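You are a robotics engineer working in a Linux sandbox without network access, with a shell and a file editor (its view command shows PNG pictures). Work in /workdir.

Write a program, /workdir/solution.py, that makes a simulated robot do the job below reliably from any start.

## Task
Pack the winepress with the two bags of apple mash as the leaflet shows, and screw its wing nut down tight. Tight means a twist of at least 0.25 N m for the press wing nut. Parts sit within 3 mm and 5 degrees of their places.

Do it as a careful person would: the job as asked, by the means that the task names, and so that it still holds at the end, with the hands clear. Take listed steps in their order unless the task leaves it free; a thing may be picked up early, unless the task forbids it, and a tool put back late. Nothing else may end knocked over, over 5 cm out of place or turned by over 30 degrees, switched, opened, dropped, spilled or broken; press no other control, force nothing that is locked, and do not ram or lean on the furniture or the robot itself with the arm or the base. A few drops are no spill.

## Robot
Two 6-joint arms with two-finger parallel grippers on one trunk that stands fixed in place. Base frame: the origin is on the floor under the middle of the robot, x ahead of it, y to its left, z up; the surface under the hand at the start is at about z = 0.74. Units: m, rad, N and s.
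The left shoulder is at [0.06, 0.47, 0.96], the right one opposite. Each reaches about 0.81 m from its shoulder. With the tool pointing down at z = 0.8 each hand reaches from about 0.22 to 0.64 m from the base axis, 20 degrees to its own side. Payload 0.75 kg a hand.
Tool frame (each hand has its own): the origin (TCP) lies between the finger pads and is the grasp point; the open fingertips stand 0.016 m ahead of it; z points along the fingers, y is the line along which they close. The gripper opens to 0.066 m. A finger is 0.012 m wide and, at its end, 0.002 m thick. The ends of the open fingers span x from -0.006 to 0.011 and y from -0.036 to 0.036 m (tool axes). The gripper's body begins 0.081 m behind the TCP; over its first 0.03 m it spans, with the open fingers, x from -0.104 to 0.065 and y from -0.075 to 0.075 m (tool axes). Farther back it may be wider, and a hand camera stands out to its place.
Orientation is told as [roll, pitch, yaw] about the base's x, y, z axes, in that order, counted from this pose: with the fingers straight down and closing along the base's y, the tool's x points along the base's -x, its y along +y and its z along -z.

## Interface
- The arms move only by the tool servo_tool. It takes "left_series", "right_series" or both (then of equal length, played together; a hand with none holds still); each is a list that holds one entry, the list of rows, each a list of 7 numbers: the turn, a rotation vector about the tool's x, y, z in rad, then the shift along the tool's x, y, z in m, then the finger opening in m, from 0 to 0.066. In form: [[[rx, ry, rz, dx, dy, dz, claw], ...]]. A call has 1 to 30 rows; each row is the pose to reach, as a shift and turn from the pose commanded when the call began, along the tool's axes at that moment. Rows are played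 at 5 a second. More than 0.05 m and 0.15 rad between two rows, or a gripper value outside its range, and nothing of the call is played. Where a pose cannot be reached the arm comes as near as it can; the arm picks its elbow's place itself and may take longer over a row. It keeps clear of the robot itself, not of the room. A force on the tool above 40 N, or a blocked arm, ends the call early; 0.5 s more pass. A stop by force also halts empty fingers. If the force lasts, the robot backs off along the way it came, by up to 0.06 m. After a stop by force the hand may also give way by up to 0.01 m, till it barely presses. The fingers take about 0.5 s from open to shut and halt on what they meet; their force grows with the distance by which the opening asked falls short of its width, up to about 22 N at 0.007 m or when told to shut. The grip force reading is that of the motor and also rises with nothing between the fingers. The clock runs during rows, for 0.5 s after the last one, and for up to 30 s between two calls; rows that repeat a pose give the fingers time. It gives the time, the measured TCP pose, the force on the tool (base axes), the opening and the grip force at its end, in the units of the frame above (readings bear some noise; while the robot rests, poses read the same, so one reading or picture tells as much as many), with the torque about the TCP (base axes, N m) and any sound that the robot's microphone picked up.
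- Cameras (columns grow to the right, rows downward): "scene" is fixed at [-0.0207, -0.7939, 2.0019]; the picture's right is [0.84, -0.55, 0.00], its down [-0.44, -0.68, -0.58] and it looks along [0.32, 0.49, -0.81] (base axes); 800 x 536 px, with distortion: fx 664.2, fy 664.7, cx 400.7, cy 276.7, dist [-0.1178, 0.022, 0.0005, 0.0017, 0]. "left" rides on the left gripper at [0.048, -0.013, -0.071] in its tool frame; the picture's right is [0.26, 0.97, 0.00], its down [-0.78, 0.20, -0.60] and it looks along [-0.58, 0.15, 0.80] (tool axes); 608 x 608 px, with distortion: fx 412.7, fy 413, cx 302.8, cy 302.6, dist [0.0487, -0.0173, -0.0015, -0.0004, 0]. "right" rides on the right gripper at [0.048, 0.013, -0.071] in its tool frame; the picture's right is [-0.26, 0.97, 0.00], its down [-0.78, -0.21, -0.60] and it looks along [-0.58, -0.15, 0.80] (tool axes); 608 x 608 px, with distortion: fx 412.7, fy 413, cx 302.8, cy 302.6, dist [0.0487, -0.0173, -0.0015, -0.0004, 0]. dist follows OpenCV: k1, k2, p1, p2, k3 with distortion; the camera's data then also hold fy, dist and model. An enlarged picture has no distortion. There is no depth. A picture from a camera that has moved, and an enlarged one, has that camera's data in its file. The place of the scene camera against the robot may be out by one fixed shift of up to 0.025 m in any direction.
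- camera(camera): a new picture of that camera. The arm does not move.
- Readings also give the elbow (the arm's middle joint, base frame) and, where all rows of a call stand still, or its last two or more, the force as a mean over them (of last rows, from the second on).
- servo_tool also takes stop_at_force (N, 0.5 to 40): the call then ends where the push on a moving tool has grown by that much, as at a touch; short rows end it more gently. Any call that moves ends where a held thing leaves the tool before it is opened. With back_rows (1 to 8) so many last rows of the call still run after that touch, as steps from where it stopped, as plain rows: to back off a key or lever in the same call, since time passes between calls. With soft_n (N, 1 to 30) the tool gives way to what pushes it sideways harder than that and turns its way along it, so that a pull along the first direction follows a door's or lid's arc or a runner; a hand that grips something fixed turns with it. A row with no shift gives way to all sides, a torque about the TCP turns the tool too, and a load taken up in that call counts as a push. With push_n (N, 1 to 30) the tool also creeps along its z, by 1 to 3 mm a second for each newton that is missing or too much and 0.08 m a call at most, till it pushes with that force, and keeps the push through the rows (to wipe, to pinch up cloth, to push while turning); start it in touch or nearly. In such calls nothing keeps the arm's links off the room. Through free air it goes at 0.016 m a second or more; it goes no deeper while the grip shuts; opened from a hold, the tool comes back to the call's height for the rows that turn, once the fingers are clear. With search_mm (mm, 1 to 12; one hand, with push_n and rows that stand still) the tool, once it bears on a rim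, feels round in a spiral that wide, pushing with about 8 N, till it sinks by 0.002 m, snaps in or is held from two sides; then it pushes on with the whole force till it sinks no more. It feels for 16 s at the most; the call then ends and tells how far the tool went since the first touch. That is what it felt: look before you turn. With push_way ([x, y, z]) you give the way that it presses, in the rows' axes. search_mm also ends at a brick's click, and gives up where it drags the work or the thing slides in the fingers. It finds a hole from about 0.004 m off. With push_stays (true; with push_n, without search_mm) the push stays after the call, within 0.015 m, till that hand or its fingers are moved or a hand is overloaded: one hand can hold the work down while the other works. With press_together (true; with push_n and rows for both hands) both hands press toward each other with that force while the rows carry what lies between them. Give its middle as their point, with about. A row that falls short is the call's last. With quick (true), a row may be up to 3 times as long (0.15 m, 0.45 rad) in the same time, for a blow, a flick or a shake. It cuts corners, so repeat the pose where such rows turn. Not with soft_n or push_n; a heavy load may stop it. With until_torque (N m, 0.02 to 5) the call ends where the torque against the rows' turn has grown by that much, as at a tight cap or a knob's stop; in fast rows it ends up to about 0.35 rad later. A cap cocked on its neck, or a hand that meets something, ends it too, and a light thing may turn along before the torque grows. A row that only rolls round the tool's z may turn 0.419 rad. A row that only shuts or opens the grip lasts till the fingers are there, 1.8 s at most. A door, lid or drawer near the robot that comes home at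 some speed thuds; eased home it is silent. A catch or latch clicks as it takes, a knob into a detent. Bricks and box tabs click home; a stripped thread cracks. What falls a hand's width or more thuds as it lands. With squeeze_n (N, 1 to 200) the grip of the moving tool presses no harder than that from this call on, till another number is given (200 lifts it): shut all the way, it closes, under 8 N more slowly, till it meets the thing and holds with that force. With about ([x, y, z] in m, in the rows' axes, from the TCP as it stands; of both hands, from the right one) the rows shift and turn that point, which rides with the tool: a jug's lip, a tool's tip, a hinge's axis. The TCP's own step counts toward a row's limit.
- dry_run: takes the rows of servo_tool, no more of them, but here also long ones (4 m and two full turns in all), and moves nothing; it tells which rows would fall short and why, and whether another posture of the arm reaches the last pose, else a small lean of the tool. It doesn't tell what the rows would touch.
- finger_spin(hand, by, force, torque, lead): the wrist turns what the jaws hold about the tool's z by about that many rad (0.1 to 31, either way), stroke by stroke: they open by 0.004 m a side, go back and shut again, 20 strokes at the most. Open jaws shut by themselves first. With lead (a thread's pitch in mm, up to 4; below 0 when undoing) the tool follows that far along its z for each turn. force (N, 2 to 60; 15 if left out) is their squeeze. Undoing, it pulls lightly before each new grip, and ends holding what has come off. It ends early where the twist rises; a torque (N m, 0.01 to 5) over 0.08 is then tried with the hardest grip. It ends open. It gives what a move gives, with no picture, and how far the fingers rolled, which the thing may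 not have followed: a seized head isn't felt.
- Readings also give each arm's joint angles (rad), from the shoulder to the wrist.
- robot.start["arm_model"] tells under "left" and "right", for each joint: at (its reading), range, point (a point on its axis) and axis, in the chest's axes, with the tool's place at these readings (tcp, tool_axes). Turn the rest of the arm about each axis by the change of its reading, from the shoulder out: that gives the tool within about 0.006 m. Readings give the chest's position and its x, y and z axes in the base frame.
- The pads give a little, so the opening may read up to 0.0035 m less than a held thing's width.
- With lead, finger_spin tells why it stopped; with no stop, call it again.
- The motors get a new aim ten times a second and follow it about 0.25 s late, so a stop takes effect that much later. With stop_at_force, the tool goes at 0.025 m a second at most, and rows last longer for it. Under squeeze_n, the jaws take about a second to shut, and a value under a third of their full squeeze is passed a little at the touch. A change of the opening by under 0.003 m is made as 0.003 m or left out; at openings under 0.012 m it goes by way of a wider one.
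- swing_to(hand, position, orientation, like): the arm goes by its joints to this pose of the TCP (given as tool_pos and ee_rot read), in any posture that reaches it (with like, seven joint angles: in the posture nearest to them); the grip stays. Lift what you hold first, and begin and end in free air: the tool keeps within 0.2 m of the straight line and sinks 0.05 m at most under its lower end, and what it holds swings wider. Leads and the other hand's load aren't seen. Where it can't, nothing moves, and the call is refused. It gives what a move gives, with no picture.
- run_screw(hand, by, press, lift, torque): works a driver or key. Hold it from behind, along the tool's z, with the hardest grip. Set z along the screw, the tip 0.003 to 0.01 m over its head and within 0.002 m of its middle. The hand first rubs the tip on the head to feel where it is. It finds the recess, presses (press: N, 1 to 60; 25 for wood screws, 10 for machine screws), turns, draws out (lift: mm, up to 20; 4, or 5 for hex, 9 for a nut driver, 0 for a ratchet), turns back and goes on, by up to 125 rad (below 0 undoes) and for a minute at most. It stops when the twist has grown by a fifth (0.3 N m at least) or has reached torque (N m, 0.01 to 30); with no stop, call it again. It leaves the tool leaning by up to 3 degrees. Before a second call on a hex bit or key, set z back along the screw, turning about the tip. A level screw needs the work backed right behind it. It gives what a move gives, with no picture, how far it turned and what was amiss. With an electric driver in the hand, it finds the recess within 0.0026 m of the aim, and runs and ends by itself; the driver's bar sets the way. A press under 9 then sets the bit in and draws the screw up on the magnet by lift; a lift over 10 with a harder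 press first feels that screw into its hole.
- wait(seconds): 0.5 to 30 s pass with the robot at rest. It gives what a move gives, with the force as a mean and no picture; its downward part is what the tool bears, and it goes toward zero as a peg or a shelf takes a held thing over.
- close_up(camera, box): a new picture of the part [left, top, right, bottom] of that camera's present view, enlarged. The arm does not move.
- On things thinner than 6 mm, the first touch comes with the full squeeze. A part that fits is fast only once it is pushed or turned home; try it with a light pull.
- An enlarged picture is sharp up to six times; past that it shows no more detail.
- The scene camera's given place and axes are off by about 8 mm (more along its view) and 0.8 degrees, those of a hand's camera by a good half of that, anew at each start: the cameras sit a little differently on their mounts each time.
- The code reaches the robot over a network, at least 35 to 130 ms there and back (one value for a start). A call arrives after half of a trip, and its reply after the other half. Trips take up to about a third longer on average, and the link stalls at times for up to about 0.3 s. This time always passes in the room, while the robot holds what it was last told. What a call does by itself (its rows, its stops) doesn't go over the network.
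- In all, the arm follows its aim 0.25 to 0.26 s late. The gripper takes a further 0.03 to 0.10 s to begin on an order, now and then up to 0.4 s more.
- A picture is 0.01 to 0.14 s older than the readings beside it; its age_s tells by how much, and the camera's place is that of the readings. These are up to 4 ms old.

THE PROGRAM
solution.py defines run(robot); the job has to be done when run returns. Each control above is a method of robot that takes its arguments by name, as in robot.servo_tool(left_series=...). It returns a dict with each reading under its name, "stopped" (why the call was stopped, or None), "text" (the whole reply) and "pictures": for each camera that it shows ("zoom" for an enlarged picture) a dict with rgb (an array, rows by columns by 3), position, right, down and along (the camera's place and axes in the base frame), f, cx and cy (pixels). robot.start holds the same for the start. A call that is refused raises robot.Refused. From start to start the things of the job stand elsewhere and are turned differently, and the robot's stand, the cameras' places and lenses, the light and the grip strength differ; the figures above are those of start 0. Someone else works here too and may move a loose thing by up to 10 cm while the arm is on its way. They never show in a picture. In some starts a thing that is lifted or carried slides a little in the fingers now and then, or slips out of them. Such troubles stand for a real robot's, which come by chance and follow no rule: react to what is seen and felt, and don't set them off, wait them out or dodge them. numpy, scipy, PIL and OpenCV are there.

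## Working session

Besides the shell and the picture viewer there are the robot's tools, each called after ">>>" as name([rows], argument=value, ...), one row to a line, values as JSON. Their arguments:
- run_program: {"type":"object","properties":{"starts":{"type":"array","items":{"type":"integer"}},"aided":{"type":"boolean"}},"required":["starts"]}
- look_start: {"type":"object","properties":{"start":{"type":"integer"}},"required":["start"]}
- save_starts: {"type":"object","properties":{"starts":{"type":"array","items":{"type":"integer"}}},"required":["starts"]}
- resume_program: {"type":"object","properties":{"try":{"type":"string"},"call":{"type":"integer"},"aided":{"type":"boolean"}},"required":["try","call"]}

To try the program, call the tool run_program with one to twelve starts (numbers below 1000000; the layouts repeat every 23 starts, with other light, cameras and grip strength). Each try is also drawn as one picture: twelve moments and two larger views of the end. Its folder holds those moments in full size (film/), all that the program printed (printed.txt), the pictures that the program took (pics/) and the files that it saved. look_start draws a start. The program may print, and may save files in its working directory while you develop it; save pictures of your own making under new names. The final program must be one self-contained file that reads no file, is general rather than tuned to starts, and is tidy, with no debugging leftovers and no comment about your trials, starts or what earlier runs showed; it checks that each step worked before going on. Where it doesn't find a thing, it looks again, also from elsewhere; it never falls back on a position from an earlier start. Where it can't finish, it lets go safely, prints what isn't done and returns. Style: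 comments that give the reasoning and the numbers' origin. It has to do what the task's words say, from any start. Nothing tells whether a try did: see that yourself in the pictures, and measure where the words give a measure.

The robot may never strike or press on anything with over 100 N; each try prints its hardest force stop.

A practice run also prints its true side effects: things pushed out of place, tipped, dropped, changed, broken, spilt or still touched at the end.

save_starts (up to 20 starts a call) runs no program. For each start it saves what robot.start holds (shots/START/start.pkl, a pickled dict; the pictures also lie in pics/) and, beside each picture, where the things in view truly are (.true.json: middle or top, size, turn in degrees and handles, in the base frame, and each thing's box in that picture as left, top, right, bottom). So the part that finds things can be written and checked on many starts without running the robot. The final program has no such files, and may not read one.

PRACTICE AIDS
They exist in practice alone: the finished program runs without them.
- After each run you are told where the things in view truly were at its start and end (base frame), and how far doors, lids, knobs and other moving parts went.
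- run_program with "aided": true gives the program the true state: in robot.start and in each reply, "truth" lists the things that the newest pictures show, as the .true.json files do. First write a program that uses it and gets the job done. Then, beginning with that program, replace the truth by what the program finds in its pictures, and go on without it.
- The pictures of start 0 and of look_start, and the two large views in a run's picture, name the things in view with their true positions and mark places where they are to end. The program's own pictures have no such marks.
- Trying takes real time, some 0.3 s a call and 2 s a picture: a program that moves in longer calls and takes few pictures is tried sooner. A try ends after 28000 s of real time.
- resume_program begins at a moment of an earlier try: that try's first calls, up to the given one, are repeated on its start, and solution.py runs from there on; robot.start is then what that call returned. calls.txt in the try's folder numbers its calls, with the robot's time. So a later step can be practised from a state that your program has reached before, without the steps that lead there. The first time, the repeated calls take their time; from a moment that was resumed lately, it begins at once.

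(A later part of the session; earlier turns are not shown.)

>>> run_program(starts=[308,309,310,311,312,313,314,315,316,317,318,319])

```text
start 308: the program ran to its end; ended at 2236 s after 1506 calls; force stops 0; side effects: none; picture: runs/056_start308/film.png
truly, at the start (base frame, m): apple mash bag middle [0.467, 0.164, 0.774], turned -113.0 degrees; basket half middle [0.623, 0.087, 0.785], turned -29.0 degrees; locking pin middle [0.434, -0.232, 0.768], turned -90.0 degrees; press board middle [0.426, 0.337, 0.755], turned -81.0 degrees; press block middle [0.475, -0.569, 0.751], turned -66.0 degrees; press block middle [0.5, -0.471, 0.751], turned 32.0 degrees; apple mash bag middle [0.391, -0.061, 0.774], turned 125.0 degrees; basket half middle [0.662, -0.47, 0.785], turned 20.0 degrees; locking pin middle [0.434, -0.284, 0.768], turned -90.0 degrees; press board middle [0.686, 0.258, 0.755], turned 1.0 degrees; press block middle [0.375, -0.496, 0.751], turned -85.0 degrees; press block middle [0.361, -0.232, 0.751], turned -112.0 degrees; press wing nut middle [0.608, -0.265, 0.757], turned 50.0 degrees; pin holder middle [0.434, -0.258, 0.755], turned -90.0 degrees
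truly, at the end (base frame, m): basket half middle [0.585, -0.1, 0.841], turned -90.0 degrees; locking pin middle [0.549, -0.024, 0.884], turned -89.0 degrees; press board middle [0.521, -0.099, 0.887], turned 90.0 degrees; press block middle [0.551, -0.071, 0.913], turned 179.0 degrees; press block middle [0.521, -0.1, 0.935], turned -90.0 degrees; apple mash bag middle [0.519, -0.1, 0.838], turned 90.0 degrees; basket half middle [0.513, -0.1, 0.841], turned 90.0 degrees; locking pin middle [0.549, -0.175, 0.884], turned 89.0 degrees; press board middle [0.579, -0.101, 0.887], turned -90.0 degrees; press block middle [0.55, -0.128, 0.913], turned 179.0 degrees; press block middle [0.578, -0.099, 0.935], turned -90.0 degrees; press wing nut middle [0.55, -0.1, 0.963], turned 44.0 degrees
Trying again: the right arm fell short of its goal.
The wing nut is tight, at about 0.43 N m.

start 309: the program ran to its end; ended at 2034 s after 1330 calls; force stops 0; side effects: none; picture: runs/056_start309/film.png
truly, at the start (base frame, m): apple mash bag middle [0.308, -0.018, 0.774], turned -134.0 degrees; basket half middle [0.603, 0.026, 0.785], turned -88.0 degrees; locking pin middle [0.36, -0.329, 0.768], turned -121.0 degrees; press board middle [0.327, 0.204, 0.755], turned -131.0 degrees; press block middle [0.417, -0.472, 0.751], turned 3.0 degrees; press block middle [0.379, -0.538, 0.751], turned 23.0 degrees; apple mash bag middle [0.462, 0.156, 0.774], turned 132.0 degrees; basket half middle [0.579, -0.236, 0.785], turned 93.0 degrees; locking pin middle [0.333, -0.373, 0.768], turned -121.0 degrees; press board middle [0.555, 0.276, 0.755], turned 28.0 degrees; press block middle [0.558, -0.473, 0.751], turned 27.0 degrees; press block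 middle [0.318, -0.221, 0.751], turned 77.0 degrees; press wing nut middle [0.457, -0.309, 0.757], turned -81.0 degrees; pin holder middle [0.347, -0.351, 0.755], turned -121.0 degrees
truly, at the end (base frame, m): apple mash bag middle [0.481, -0.099, 0.838], turned -91.0 degrees; basket half middle [0.485, -0.1, 0.841], turned -90.0 degrees; locking pin middle [0.45, -0.025, 0.884], turned 90.0 degrees; press board middle [0.48, -0.1, 0.887], turned -90.0 degrees; press block middle [0.45, -0.071, 0.913], turned 179.0 degrees; press block middle [0.449, -0.127, 0.913], turned 180.0 degrees; apple mash bag middle [0.42, -0.099, 0.838], turned 90.0 degrees; basket half middle [0.415, -0.1, 0.841], turned 90.0 degrees; locking pin middle [0.45, -0.175, 0.884], turned 90.0 degrees; press board middle [0.421, -0.1, 0.887], turned 90.0 degrees; press block middle [0.423, -0.101, 0.935], turned 91.0 degrees; press block middle [0.477, -0.099, 0.935], turned 91.0 degrees; press wing nut middle [0.45, -0.1, 0.963], turned -117.0 degrees
Trying again: the basket half is not where it was.
The wing nut is tight, at about 0.45 N m.

start 310: the program ran to its end; ended at 2117 s after 1345 calls; force stops 0; side effects: none; picture: runs/056_start310/film.png
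truly, at the start (base frame, m): apple mash bag middle [0.304, -0.085, 0.774], turned 136.0 degrees; basket half middle [0.547, -0.022, 0.785], turned 57.0 degrees; locking pin middle [0.297, -0.331, 0.768], turned -82.0 degrees; press board middle [0.581, 0.219, 0.755], turned 167.0 degrees; press block middle [0.291, -0.542, 0.751], turned 96.0 degrees; press block middle [0.582, -0.467, 0.751], turned -24.0 degrees; apple mash bag middle [0.571, 0.112, 0.774], turned 4.0 degrees; basket half middle [0.626, -0.246, 0.785], turned 89.0 degrees; locking pin middle [0.305, -0.383, 0.768], turned -82.0 degrees; press board middle [0.444, 0.262, 0.755], turned 97.0 degrees; press block middle [0.558, -0.387, 0.751], turned 38.0 degrees; press block middle [0.421, -0.528, 0.751], turned -123.0 degrees; press wing nut middle [0.415, -0.349, 0.757], turned -97.0 degrees; pin holder middle [0.301, -0.357, 0.755], turned -82.0 degrees
truly, at the end (base frame, m): apple mash bag middle [0.482, -0.151, 0.838], turned -91.0 degrees; basket half middle [0.485, -0.15, 0.841], turned -90.0 degrees; locking pin middle [0.45, -0.225, 0.884], turned -90.0 degrees; press board middle [0.478, -0.151, 0.887], turned -90.0 degrees; press block middle [0.451, -0.178, 0.913], turned 0.0 degrees; press block middle [0.422, -0.15, 0.935], turned 91.0 degrees; apple mash bag middle [0.419, -0.15, 0.838], turned 90.0 degrees; basket half middle [0.415, -0.15, 0.841], turned 90.0 degrees; press board middle [0.421, -0.15, 0.887], turned 90.0 degrees; press block middle [0.478, -0.149, 0.935], turned 91.0 degrees; press block middle [0.45, -0.122, 0.913], turned 0.0 degrees; press wing nut middle [0.45, -0.15, 0.963], turned -117.0 degrees; pin holder middle [0.302, -0.357, 0.755], turned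 -82.0 degrees
Trying again: the right arm was stopped: stopped in row 13 (right hand): the held thing left the tool; the commanded pose is now the measured one.
The wing nut is tight, at about 0.54 N m.

start 311: the program ran to its end; ended at 2396 s after 1636 calls; force stops 0; side effects: none; picture: runs/056_start311/film.png
truly, at the start (base frame, m): apple mash bag middle [0.381, 0.069, 0.774], turned 90.0 degrees; basket half middle [0.675, 0.107, 0.785], turned -5.0 degrees; locking pin middle [0.357, -0.266, 0.768], turned -73.0 degrees; press board middle [0.394, 0.287, 0.755], turned -131.0 degrees; press block middle [0.512, -0.443, 0.751], turned -7.0 degrees; press block middle [0.471, -0.311, 0.751], turned 164.0 degrees; apple mash bag middle [0.494, 0.059, 0.774], turned -30.0 degrees; basket half middle [0.597, -0.186, 0.785], turned 69.0 degrees; locking pin middle [0.372, -0.316, 0.768], turned -73.0 degrees; press board middle [0.637, 0.208, 0.755], turned 24.0 degrees; press block middle [0.548, -0.53, 0.751], turned -150.0 degrees; press block middle [0.582, -0.336, 0.751], turned -140.0 degrees; press wing nut middle [0.364, -0.098, 0.757], turned 78.0 degrees; pin holder middle [0.365, -0.291, 0.755], turned -73.0 degrees
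truly, at the end (base frame, m): apple mash bag middle [0.469, -0.1, 0.838], turned 90.0 degrees; basket half middle [0.535, -0.1, 0.841], turned -90.0 degrees; locking pin middle [0.499, -0.175, 0.884], turned 90.0 degrees; press board middle [0.472, -0.099, 0.887], turned 90.0 degrees; press block middle [0.471, -0.101, 0.935], turned -89.0 degrees; press block middle [0.527, -0.1, 0.935], turned -90.0 degrees; basket half middle [0.464, -0.099, 0.841], turned 89.0 degrees; locking pin middle [0.5, -0.024, 0.884], turned 91.0 degrees; press board middle [0.529, -0.099, 0.887], turned -91.0 degrees; press block middle [0.5, -0.072, 0.913], turned 180.0 degrees; press block middle [0.501, -0.127, 0.913], turned 179.0 degrees; press wing nut middle [0.5, -0.1, 0.963], turned 74.0 degrees
Trying again: the left arm was stopped: stopped in row 17 (left hand): the held thing left the tool; the commanded pose is now the measured one.
The wing nut is tight, at about 0.41 N m.

start 312: the program ran to its end; ended at 10972 s after 4219 calls; force stops 0; side effects: none; picture: runs/056_start312/film.png
truly, at the start (base frame, m): apple mash bag middle [0.342, 0.001, 0.774], turned 103.0 degrees; basket half middle [0.623, 0.059, 0.785], turned -125.0 degrees; locking pin middle [0.331, -0.209, 0.768], turned -77.0 degrees; press board middle [0.356, 0.249, 0.755], turned 113.0 degrees; press block middle [0.409, -0.333, 0.751], turned 172.0 degrees; press block middle [0.655, -0.449, 0.751], turned -27.0 degrees; apple mash bag middle [0.481, 0.092, 0.774], turned -126.0 degrees; basket half middle [0.652, -0.279, 0.785], turned 77.0 degrees; locking pin middle [0.342, -0.259, 0.768], turned -77.0 degrees; press board middle [0.555, 0.218, 0.755], turned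 177.0 degrees; press block middle [0.376, -0.509, 0.751], turned 173.0 degrees; press block middle [0.464, -0.408, 0.751], turned 153.0 degrees; press wing nut middle [0.528, -0.236, 0.757], turned 88.0 degrees; pin holder middle [0.336, -0.234, 0.755], turned -77.0 degrees
truly, at the end (base frame, m): apple mash bag middle [0.469, -0.099, 0.838], turned 90.0 degrees; basket half middle [0.535, -0.1, 0.841], turned -90.0 degrees; locking pin middle [0.5, -0.175, 0.884], turned 89.0 degrees; press board middle [0.472, -0.099, 0.887], turned 90.0 degrees; press block middle [0.473, -0.101, 0.935], turned 92.0 degrees; press block middle [0.501, -0.128, 0.913], turned 0.0 degrees; apple mash bag middle [0.531, -0.1, 0.838], turned -90.0 degrees; basket half middle [0.465, -0.099, 0.841], turned 90.0 degrees; locking pin middle [0.5, -0.024, 0.884], turned 90.0 degrees; press board middle [0.529, -0.1, 0.887], turned -90.0 degrees; press block middle [0.527, -0.098, 0.935], turned 92.0 degrees; press block middle [0.501, -0.071, 0.913], turned 1.0 degrees; press wing nut middle [0.508, -0.101, 0.977], turned 63.0 degrees; pin holder middle [0.336, -0.234, 0.755], turned -77.0 degrees
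Trying again: the right arm can't reach there.
Trying again: the right arm fell short of its goal.
Trying again: the left arm was stopped: stopped in row 16 (right hand): the held thing left the tool; the commanded pose is now the measured one.
Trying again: no block is in sight.
Trying again: no block is in sight.
Trying again: no block is in sight.
Trying again: no block is in sight.
Trying again: no block is in sight.
Trying again: no block is in sight.
Trying again: no block is in sight.
Trying again: no block is in sight.
Trying again: no block is in sight.
Trying again: no block is in sight.
Trying again: no block is in sight.
Trying again: no block is in sight.
Trying again: no block is in sight.
Trying again: no block is in sight.
Trying again: no block is in sight.
Trying again: no block is in sight.
Trying again: no block is in sight.
Trying again: no block is in sight.
Trying again: no block is in sight.
Trying again: no block is in sight.
Trying again: no block is in sight.
Trying again: no block is in sight.
Stopping: it did not work out after many tries.
Not done: a block is not in its place.
Not done: the wing nut is not tight.

start 313: the program ran to its end; ended at 1862 s after 1286 calls; force stops 0; side effects: none; picture: runs/056_start313/film.png
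truly, at the start (base frame, m): apple mash bag middle [0.589, 0.121, 0.774], turned -91.0 degrees; basket half middle [0.665, 0.259, 0.785], turned 90.0 degrees; locking pin middle [0.329, -0.192, 0.768], turned -95.0 degrees; press board middle [0.409, 0.34, 0.755], turned 15.0 degrees; press block middle [0.364, -0.452, 0.751], turned 128.0 degrees; press block middle [0.553, -0.384, 0.751], turned -25.0 degrees; apple mash bag middle [0.325, 0.161, 0.774], turned 133.0 degrees; basket half middle [0.593, -0.135, 0.785], turned -97.0 degrees; locking pin middle [0.325, -0.244, 0.768], turned -95.0 degrees; press board middle [0.471, 0.182, 0.755], turned -20.0 degrees; press block middle [0.295, -0.016, 0.751], turned 145.0 degrees; press block middle [0.537, -0.462, 0.751], turned -152.0 degrees; press wing nut middle [0.452, -0.264, 0.757], turned 121.0 degrees; pin holder middle [0.327, -0.218, 0.755], turned -95.0 degrees
truly, at the end (base frame, m): basket half middle [0.415, -0.049, 0.841], turned 90.0 degrees; locking pin middle [0.451, -0.125, 0.884], turned 89.0 degrees; press board middle [0.421, -0.05, 0.887], turned 90.0 degrees; press block middle [0.451, -0.022, 0.913], turned -1.0 degrees; press block middle [0.45, -0.077, 0.913], turned 0.0 degrees; basket half middle [0.486, -0.05, 0.841], turned -90.0 degrees; locking pin middle [0.451, 0.026, 0.884], turned 89.0 degrees; press board middle [0.478, -0.05, 0.887], turned -90.0 degrees; press block middle [0.422, -0.05, 0.935], turned -91.0 degrees; press block middle [0.478, -0.048, 0.935], turned -90.0 degrees; press wing nut middle [0.45, -0.05, 0.963], turned -138.0 degrees; pin holder middle [0.327, -0.218, 0.755], turned -95.0 degrees
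The wing nut is tight, at about 0.42 N m.

start 314: the program ran to its end; ended at 1902 s after 1177 calls; force stops 0; side effects: none; picture: runs/056_start314/film.png
truly, at the start (base frame, m): apple mash bag middle [0.329, -0.179, 0.774], turned 167.0 degrees; basket half middle [0.667, 0.209, 0.785], turned 173.0 degrees; locking pin middle [0.37, -0.257, 0.768], turned -94.0 degrees; press board middle [0.323, 0.157, 0.755], turned 116.0 degrees; press block middle [0.288, -0.359, 0.751], turned 111.0 degrees; press block middle [0.635, -0.453, 0.751], turned -32.0 degrees; apple mash bag middle [0.46, 0.094, 0.774], turned -111.0 degrees; basket half middle [0.593, -0.058, 0.785], turned 110.0 degrees; locking pin middle [0.366, -0.309, 0.768], turned -94.0 degrees; press board middle [0.506, 0.218, 0.755], turned 4.0 degrees; press block middle [0.39, -0.476, 0.751], turned 89.0 degrees; press block middle [0.549, -0.56, 0.751], turned 93.0 degrees; press wing nut middle [0.477, -0.238, 0.757], turned -96.0 degrees; pin holder middle [0.368, -0.283, 0.755], turned -94.0 degrees
truly, at the end (base frame, m): basket half middle [0.414, -0.099, 0.841], turned 90.0 degrees; locking pin middle [0.45, -0.174, 0.884], turned 89.0 degrees; press board middle [0.421, -0.099, 0.887], turned 90.0 degrees; press block middle [0.451, -0.072, 0.913], turned 0.0 degrees; press block middle [0.422, -0.1, 0.935], turned 91.0 degrees; apple mash bag middle [0.481, -0.1, 0.838], turned -91.0 degrees; basket half middle [0.484, -0.1, 0.841], turned -90.0 degrees; locking pin middle [0.449, -0.023, 0.884], turned 89.0 degrees; press board middle [0.479, -0.1, 0.887], turned -90.0 degrees; press block middle [0.451, -0.129, 0.913], turned 0.0 degrees; press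 block middle [0.478, -0.099, 0.935], turned -89.0 degrees; press wing nut middle [0.45, -0.1, 0.963], turned -89.0 degrees
The wing nut is tight, at about 0.40 N m.

start 315: the program ran to its end; ended at 1880 s after 1249 calls; force stops 0; side effects: none; picture: runs/056_start315/film.png
truly, at the start (base frame, m): apple mash bag middle [0.33, 0.026, 0.774], turned -97.0 degrees; basket half middle [0.501, 0.198, 0.785], turned -68.0 degrees; locking pin middle [0.386, -0.129, 0.768], turned -95.0 degrees; press board middle [0.37, 0.416, 0.755], turned -93.0 degrees; press block middle [0.354, -0.359, 0.751], turned 111.0 degrees; press block middle [0.422, -0.454, 0.751], turned -23.0 degrees; apple mash bag middle [0.656, 0.339, 0.774], turned 21.0 degrees; basket half middle [0.612, -0.152, 0.785], turned 23.0 degrees; locking pin middle [0.382, -0.181, 0.768], turned -95.0 degrees; press board middle [0.349, 0.267, 0.755], turned 60.0 degrees; press block middle [0.432, -0.342, 0.751], turned -90.0 degrees; press block middle [0.599, -0.378, 0.751], turned 177.0 degrees; press wing nut middle [0.532, -0.286, 0.757], turned -16.0 degrees; pin holder middle [0.384, -0.155, 0.755], turned -95.0 degrees
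truly, at the end (base frame, m): apple mash bag middle [0.531, 0.0, 0.838], turned -89.0 degrees; basket half middle [0.536, 0.0, 0.841], turned -90.0 degrees; locking pin middle [0.5, -0.075, 0.884], turned -92.0 degrees; press board middle [0.527, 0.0, 0.887], turned -90.0 degrees; press block middle [0.472, -0.001, 0.935], turned 91.0 degrees; press block middle [0.5, 0.028, 0.913], turned 180.0 degrees; apple mash bag middle [0.468, 0.0, 0.838], turned 90.0 degrees; basket half middle [0.465, 0.0, 0.841], turned 90.0 degrees; locking pin middle [0.501, 0.076, 0.884], turned 89.0 degrees; press board middle [0.472, 0.0, 0.887], turned 90.0 degrees; press block middle [0.5, -0.028, 0.913], turned 180.0 degrees; press block middle [0.528, 0.002, 0.935], turned -89.0 degrees; press wing nut middle [0.5, 0.0, 0.963], turned 36.0 degrees
The wing nut is tight, at about 0.54 N m.

start 316: the program ran to its end; ended at 2564 s after 1724 calls; force stops 0; side effects: none; picture: runs/056_start316/film.png
truly, at the start (base frame, m): apple mash bag middle [0.341, 0.254, 0.774], turned 141.0 degrees; basket half middle [0.585, 0.056, 0.785], turned 48.0 degrees; locking pin middle [0.391, -0.302, 0.768], turned -103.0 degrees; press board middle [0.668, 0.24, 0.755], turned 101.0 degrees; press block middle [0.359, -0.458, 0.751], turned -15.0 degrees; press block middle [0.684, -0.214, 0.751], turned 114.0 degrees; apple mash bag middle [0.36, -0.022, 0.774], turned -173.0 degrees; basket half middle [0.665, -0.416, 0.785], turned 168.0 degrees; locking pin middle [0.38, -0.352, 0.768], turned -103.0 degrees; press board middle [0.549, 0.213, 0.755], turned 45.0 degrees; press block middle [0.365, -0.174, 0.751], turned -90.0 degrees; press block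 middle [0.504, -0.422, 0.751], turned 3.0 degrees; press wing nut middle [0.538, -0.228, 0.757], turned 156.0 degrees; pin holder middle [0.385, -0.327, 0.755], turned -103.0 degrees
truly, at the end (base frame, m): apple mash bag middle [0.469, -0.1, 0.838], turned 90.0 degrees; basket half middle [0.464, -0.1, 0.841], turned 90.0 degrees; locking pin middle [0.5, -0.025, 0.884], turned 90.0 degrees; press board middle [0.531, -0.1, 0.887], turned -90.0 degrees; press block middle [0.5, -0.071, 0.913], turned 179.0 degrees; press block middle [0.528, -0.099, 0.935], turned 91.0 degrees; basket half middle [0.536, -0.1, 0.841], turned -90.0 degrees; locking pin middle [0.5, -0.176, 0.884], turned 90.0 degrees; press board middle [0.472, -0.099, 0.887], turned 90.0 degrees; press block middle [0.472, -0.1, 0.935], turned -90.0 degrees; press block middle [0.5, -0.127, 0.913], turned 179.0 degrees; press wing nut middle [0.5, -0.1, 0.963], turned 44.0 degrees
The wing nut is tight, at about 0.42 N m.

start 317: the program ran to its end; ended at 2674 s after 1815 calls; force stops 0; side effects: none; picture: runs/056_start317/film.png
truly, at the start (base frame, m): apple mash bag middle [0.425, 0.236, 0.774], turned -97.0 degrees; basket half middle [0.553, 0.048, 0.785], turned -169.0 degrees; locking pin middle [0.298, -0.246, 0.768], turned -94.0 degrees; press board middle [0.304, 0.235, 0.755], turned 115.0 degrees; press block middle [0.33, -0.028, 0.751], turned 169.0 degrees; press block middle [0.392, -0.357, 0.751], turned -4.0 degrees; apple mash bag middle [0.403, 0.102, 0.774], turned -98.0 degrees; basket half middle [0.58, -0.231, 0.785], turned 103.0 degrees; locking pin middle [0.294, -0.298, 0.768], turned -94.0 degrees; press board middle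 [0.46, 0.354, 0.755], turned -160.0 degrees; press block middle [0.363, -0.465, 0.751], turned -107.0 degrees; press block middle [0.591, -0.468, 0.751], turned -114.0 degrees; press wing nut middle [0.441, -0.246, 0.757], turned -117.0 degrees; pin holder middle [0.296, -0.272, 0.755], turned -94.0 degrees
truly, at the end (base frame, m): apple mash bag middle [0.419, -0.049, 0.838], turned 90.0 degrees; basket half middle [0.414, -0.049, 0.841], turned 90.0 degrees; locking pin middle [0.45, -0.125, 0.884], turned 88.0 degrees; press board middle [0.479, -0.049, 0.887], turned -90.0 degrees; press block middle [0.422, -0.051, 0.935], turned -90.0 degrees; press block middle [0.451, -0.022, 0.913], turned 180.0 degrees; apple mash bag middle [0.482, -0.049, 0.838], turned -90.0 degrees; basket half middle [0.485, -0.05, 0.841], turned -90.0 degrees; locking pin middle [0.45, 0.026, 0.884], turned 88.0 degrees; press board middle [0.422, -0.05, 0.887], turned 90.0 degrees; press block middle [0.478, -0.049, 0.935], turned -89.0 degrees; press block middle [0.45, -0.078, 0.913], turned 179.0 degrees; press wing nut middle [0.45, -0.05, 0.963], turned 49.0 degrees; pin holder middle [0.296, -0.273, 0.755], turned -95.0 degrees
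Trying again: the left arm was stopped: stopped in row 5 (left hand): the held thing left the tool; the commanded pose is now the measured one.
Trying again: the basket half is not where it was.
The wing nut is tight, at about 0.45 N m.

start 318: the program ran to its end; ended at 2212 s after 1389 calls; force stops 0; side effects: none; picture: runs/056_start318/film.png
truly, at the start (base frame, m): apple mash bag middle [0.381, 0.112, 0.774], turned -47.0 degrees; basket half middle [0.721, 0.166, 0.785], turned 55.0 degrees; locking pin middle [0.374, -0.296, 0.768], turned -102.0 degrees; press board middle [0.352, 0.247, 0.755], turned -24.0 degrees; press block middle [0.362, -0.476, 0.751], turned 115.0 degrees; press block middle [0.648, -0.166, 0.751], turned 159.0 degrees; apple mash bag middle [0.507, 0.097, 0.774], turned -22.0 degrees; basket half middle [0.654, -0.35, 0.785], turned 109.0 degrees; locking pin middle [0.363, -0.347, 0.768], turned -102.0 degrees; press board middle [0.529, 0.298, 0.755], turned -161.0 degrees; press block middle [0.489, -0.508, 0.751], turned 80.0 degrees; press block middle [0.646, -0.514, 0.751], turned 59.0 degrees; press wing nut middle [0.486, -0.269, 0.757], turned 5.0 degrees; pin holder middle [0.369, -0.322, 0.755], turned -102.0 degrees
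truly, at the end (base frame, m): apple mash bag middle [0.531, -0.1, 0.838], turned -91.0 degrees; basket half middle [0.535, -0.1, 0.841], turned -91.0 degrees; locking pin middle [0.501, -0.024, 0.884], turned 89.0 degrees; press board middle [0.471, -0.099, 0.887], turned 90.0 degrees; press block middle [0.5, -0.128, 0.913], turned -1.0 degrees; press block middle [0.528, -0.099, 0.935], turned -90.0 degrees; apple mash bag middle [0.468, -0.099, 0.838], turned 91.0 degrees; basket half middle [0.464, -0.099, 0.841], turned 89.0 degrees; locking pin middle [0.499, -0.175, 0.884], turned 90.0 degrees; press board middle [0.528, -0.1, 0.887], turned -90.0 degrees; press block middle [0.473, -0.1, 0.935], turned -90.0 degrees; press block middle [0.501, -0.071, 0.913], turned -1.0 degrees; press wing nut middle [0.5, -0.1, 0.963], turned 42.0 degrees
The wing nut is tight, at about 0.41 N m.

start 319: the program ran to its end; ended at 1876 s after 1262 calls; force stops 0; side effects: none; picture: runs/056_start319/film.png
truly, at the start (base frame, m): apple mash bag middle [0.435, 0.287, 0.774], turned 141.0 degrees; basket half middle [0.646, 0.371, 0.785], turned 141.0 degrees; locking pin middle [0.299, -0.093, 0.768], turned -56.0 degrees; press board middle [0.459, 0.447, 0.755], turned -77.0 degrees; press block middle [0.35, -0.29, 0.751], turned -72.0 degrees; press block middle [0.355, -0.401, 0.751], turned -179.0 degrees; apple mash bag middle [0.554, 0.163, 0.774], turned -108.0 degrees; basket half middle [0.59, -0.155, 0.785], turned -74.0 degrees; locking pin middle [0.328, -0.136, 0.768], turned -56.0 degrees; press board middle [0.308, 0.196, 0.755], turned -96.0 degrees; press block middle [0.573, -0.297, 0.751], turned -143.0 degrees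; press block middle [0.461, -0.429, 0.751], turned 124.0 degrees; press wing nut middle [0.453, -0.192, 0.757], turned -95.0 degrees; pin holder middle [0.314, -0.114, 0.755], turned -56.0 degrees
truly, at the end (base frame, m): apple mash bag middle [0.419, 0.05, 0.838], turned 90.0 degrees; basket half middle [0.414, 0.05, 0.841], turned 90.0 degrees; locking pin middle [0.449, 0.125, 0.884], turned -90.0 degrees; press board middle [0.421, 0.05, 0.887], turned 90.0 degrees; press block middle [0.45, 0.021, 0.913], turned 180.0 degrees; press block middle [0.422, 0.049, 0.935], turned 91.0 degrees; basket half middle [0.485, 0.051, 0.841], turned -89.0 degrees; locking pin middle [0.45, -0.025, 0.884], turned -88.0 degrees; press board middle [0.479, 0.05, 0.887], turned -90.0 degrees; press block middle [0.478, 0.052, 0.935], turned -90.0 degrees; press block middle [0.451, 0.078, 0.913], turned 0.0 degrees; press wing nut middle [0.45, 0.05, 0.963], turned -134.0 degrees; pin holder middle [0.313, -0.114, 0.755], turned -56.0 degrees
Trying again: the left arm was stopped: stopped in row 9 (left hand): the held thing left the tool; the commanded pose is now the measured one.
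Trying again: the right arm was stopped: stopped in row 6 (right hand): the held thing left the tool; the commanded pose is now the measured one.
The wing nut is tight, at about 0.45 N m.
```

```bash
cd /workdir && cmp solution.py bak/final_B.py && echo same; wc -l runs/056_start312/calls.txt; ls runs/056_start312/pics/*.png | sed 's/.*\///' | sort -n | awk -F_ '$1>1000 && $1<1500' | tr '\n' ' ' | cut -c1-3500
```

```text
same
4214 runs/056_start312/calls.txt
1001_left.png 1007_right.png 1008_left.png 1012_right.png 1013_left.png 1024_right.png 1025_left.png 1037_scene.png 1038_zoom.png 1039_zoom.png 1040_zoom.png 1041_zoom.png 1044_right.png 1047_right.png 1050_right.png 1051_scene.png 1054_right.png 1060_right.png 1062_right.png 1074_right.png 1084_scene.png 1085_zoom.png 1086_zoom.png 1087_zoom.png 1088_zoom.png 1091_right.png 1095_right.png 1098_right.png 1102_left.png 1105_left.png 1107_left.png 1109_left.png 1113_left.png 1116_left.png 1120_right.png 1124_right.png 1126_right.png 1129_right.png 1132_right.png 1134_right.png 1137_right.png 1139_right.png 1142_right.png 1148_left.png 1150_left.png 1152_left.png 1155_right.png 1158_right.png 1161_right.png 1164_right.png 1167_right.png 1169_right.png 1171_right.png 1174_right.png 1176_right.png 1178_right.png 1180_right.png 1182_right.png 1185_left.png 1188_left.png 1194_left.png 1200_right.png 1202_right.png 1205_right.png 1207_right.png 1209_right.png 1211_right.png 1214_left.png 1216_left.png 1219_left.png 1224_right.png 1226_right.png 1228_right.png 1233_left.png 1235_left.png 1238_left.png 1243_right.png 1246_right.png 1250_right.png 1254_left.png 1257_left.png 1259_left.png 1263_right.png 1265_right.png 1267_right.png 1270_left.png 1272_left.png 1274_left.png 1278_right.png 1281_right.png 1286_right.png 1290_left.png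 1292_left.png 1294_left.png 1296_left.png 1298_left.png 1301_left.png 1303_left.png 1306_left.png 1308_left.png 1310_left.png 1312_left.png 1316_left.png 1319_scene.png 1320_zoom.png 1321_zoom.png 1322_zoom.png 1323_zoom.png 1325_right.png 1327_right.png 1330_right.png 1334_right.png 1336_right.png 1338_right.png 1343_left.png 1346_left.png 1349_left.png 1352_left.png 1355_left.png 1358_left.png 1360_left.png 1362_left.png 1366_left.png 1370_right.png 1373_right.png 1375_right.png 1377_right.png 1379_right.png 1381_right.png 1385_left.png 1388_left.png 1390_left.png 1394_right.png 1396_right.png 1399_right.png 1404_left.png 1407_left.png 1409_left.png 1415_right.png 1417_right.png 1419_right.png 1422_right.png 1424_right.png 1427_right.png 1431_left.png 1433_left.png 1435_left.png 1440_right.png 1442_right.png 1444_right.png 1448_left.png 1453_left.png 1456_left.png 1459_right.png 1461_right.png 1464_right.png 1467_left.png 1470_left.png 1472_left.png 1475_right.png 1477_right.png 1479_right.png 1482_left.png 1484_left.png 1486_left.png 1491_right.png 1493_right.png 1495_right.png 
```

View /workdir/runs/056_start312/film.png

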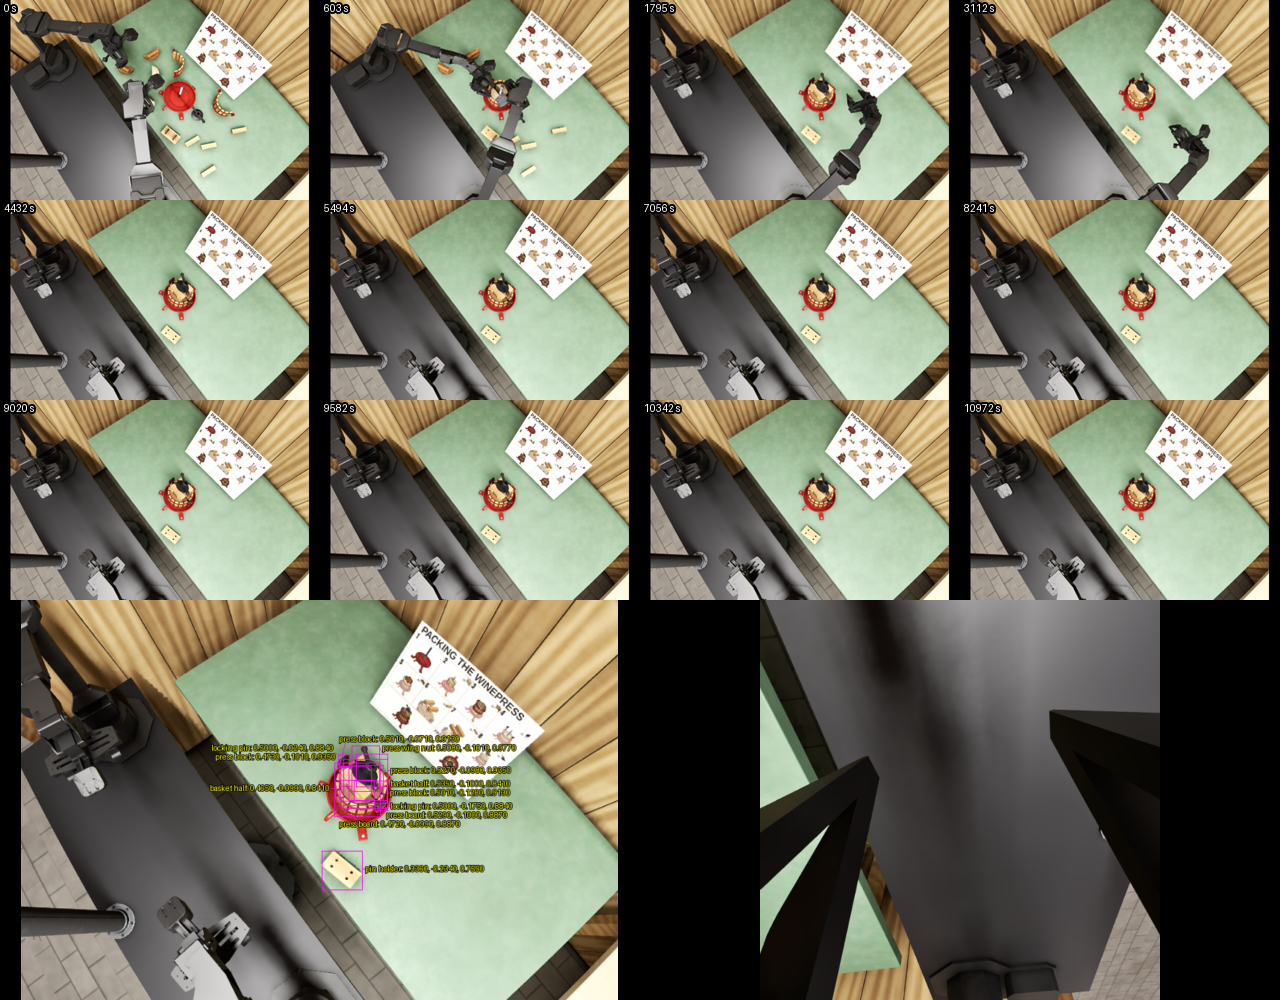

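```bash
cd /workdir && cmp solution.py bak/final_B.py && echo identical && python3 -m py_compile solution.py && echo compiles && wc -l solution.py && grep -nE "open\(|pickle|truth|imwrite|np\.save|np\.load|\.json" solution.py | head; ls -d runs/056_* ; ls -l --time-style=full-iso solution.py runs/056_start308/printed.txt
```

```text
identical
compiles
2810 solution.py
runs/056_start308
runs/056_start309
runs/056_start310
runs/056_start311
runs/056_start312
runs/056_start313
runs/056_start314
runs/056_start315
runs/056_start316
runs/056_start317
runs/056_start318
runs/056_start319
-rw-r--r-- 1 agent agent     94 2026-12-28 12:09:14.861470215 +0000 runs/056_start308/printed.txt
-rw-r--r-- 1 agent agent 155252 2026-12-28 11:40:48.407969968 +0000 solution.py
```

```bash
cd /workdir && for d in runs/056_start3*; do echo "== $d"; cat $d/printed.txt | cut -c1-200 | head -30; done
```

```text
== runs/056_start308
Trying again: the right arm fell short of its goal.
The wing nut is tight, at about 0.43 N m.
== runs/056_start309
Trying again: the basket half is not where it was.
The wing nut is tight, at about 0.45 N m.
== runs/056_start310
Trying again: the right arm was stopped: stopped in row 13 (right hand): the held thing left the tool; the commanded pose is now the measured one.
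The wing nut is tight, at about 0.54 N m.
== runs/056_start311
Trying again: the left arm was stopped: stopped in row 17 (left hand): the held thing left the tool; the commanded pose is now the measured one.
The wing nut is tight, at about 0.41 N m.
== runs/056_start312
Trying again: the right arm can't reach there.
Trying again: the right arm fell short of its goal.
Trying again: the left arm was stopped: stopped in row 16 (right hand): the held thing left the tool; the commanded pose is now the measured one.
Trying again: no block is in sight.
Trying again: no block is in sight.
Trying again: no block is in sight.
Trying again: no block is in sight.
Trying again: no block is in sight.
Trying again: no block is in sight.
Trying again: no block is in sight.
Trying again: no block is in sight.
Trying again: no block is in sight.
Trying again: no block is in sight.
Trying again: no block is in sight.
Trying again: no block is in sight.
Trying again: no block is in sight.
Trying again: no block is in sight.
Trying again: no block is in sight.
Trying again: no block is in sight.
Trying again: no block is in sight.
Trying again: no block is in sight.
Trying again: no block is in sight.
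Trying again: no block is in sight.
Trying again: no block is in sight.
Trying again: no block is in sight.
Stopping: it did not work out after many tries.
Not done: a block is not in its place.
Not done: the wing nut is not tight.
== runs/056_start313
The wing nut is tight, at about 0.42 N m.
== runs/056_start314
The wing nut is tight, at about 0.40 N m.
== runs/056_start315
The wing nut is tight, at about 0.54 N m.
== runs/056_start316
The wing nut is tight, at about 0.42 N m.
== runs/056_start317
Trying again: the left arm was stopped: stopped in row 5 (left hand): the held thing left the tool; the commanded pose is now the measured one.
Trying again: the basket half is not where it was.
The wing nut is tight, at about 0.45 N m.
== runs/056_start318
The wing nut is tight, at about 0.41 N m.
== runs/056_start319
Trying again: the left arm was stopped: stopped in row 9 (left hand): the held thing left the tool; the commanded pose is now the measured one.
Trying again: the right arm was stopped: stopped in row 6 (right hand): the held thing left the tool; the commanded pose is now the measured one.
The wing nut is tight, at about 0.45 N m.
```

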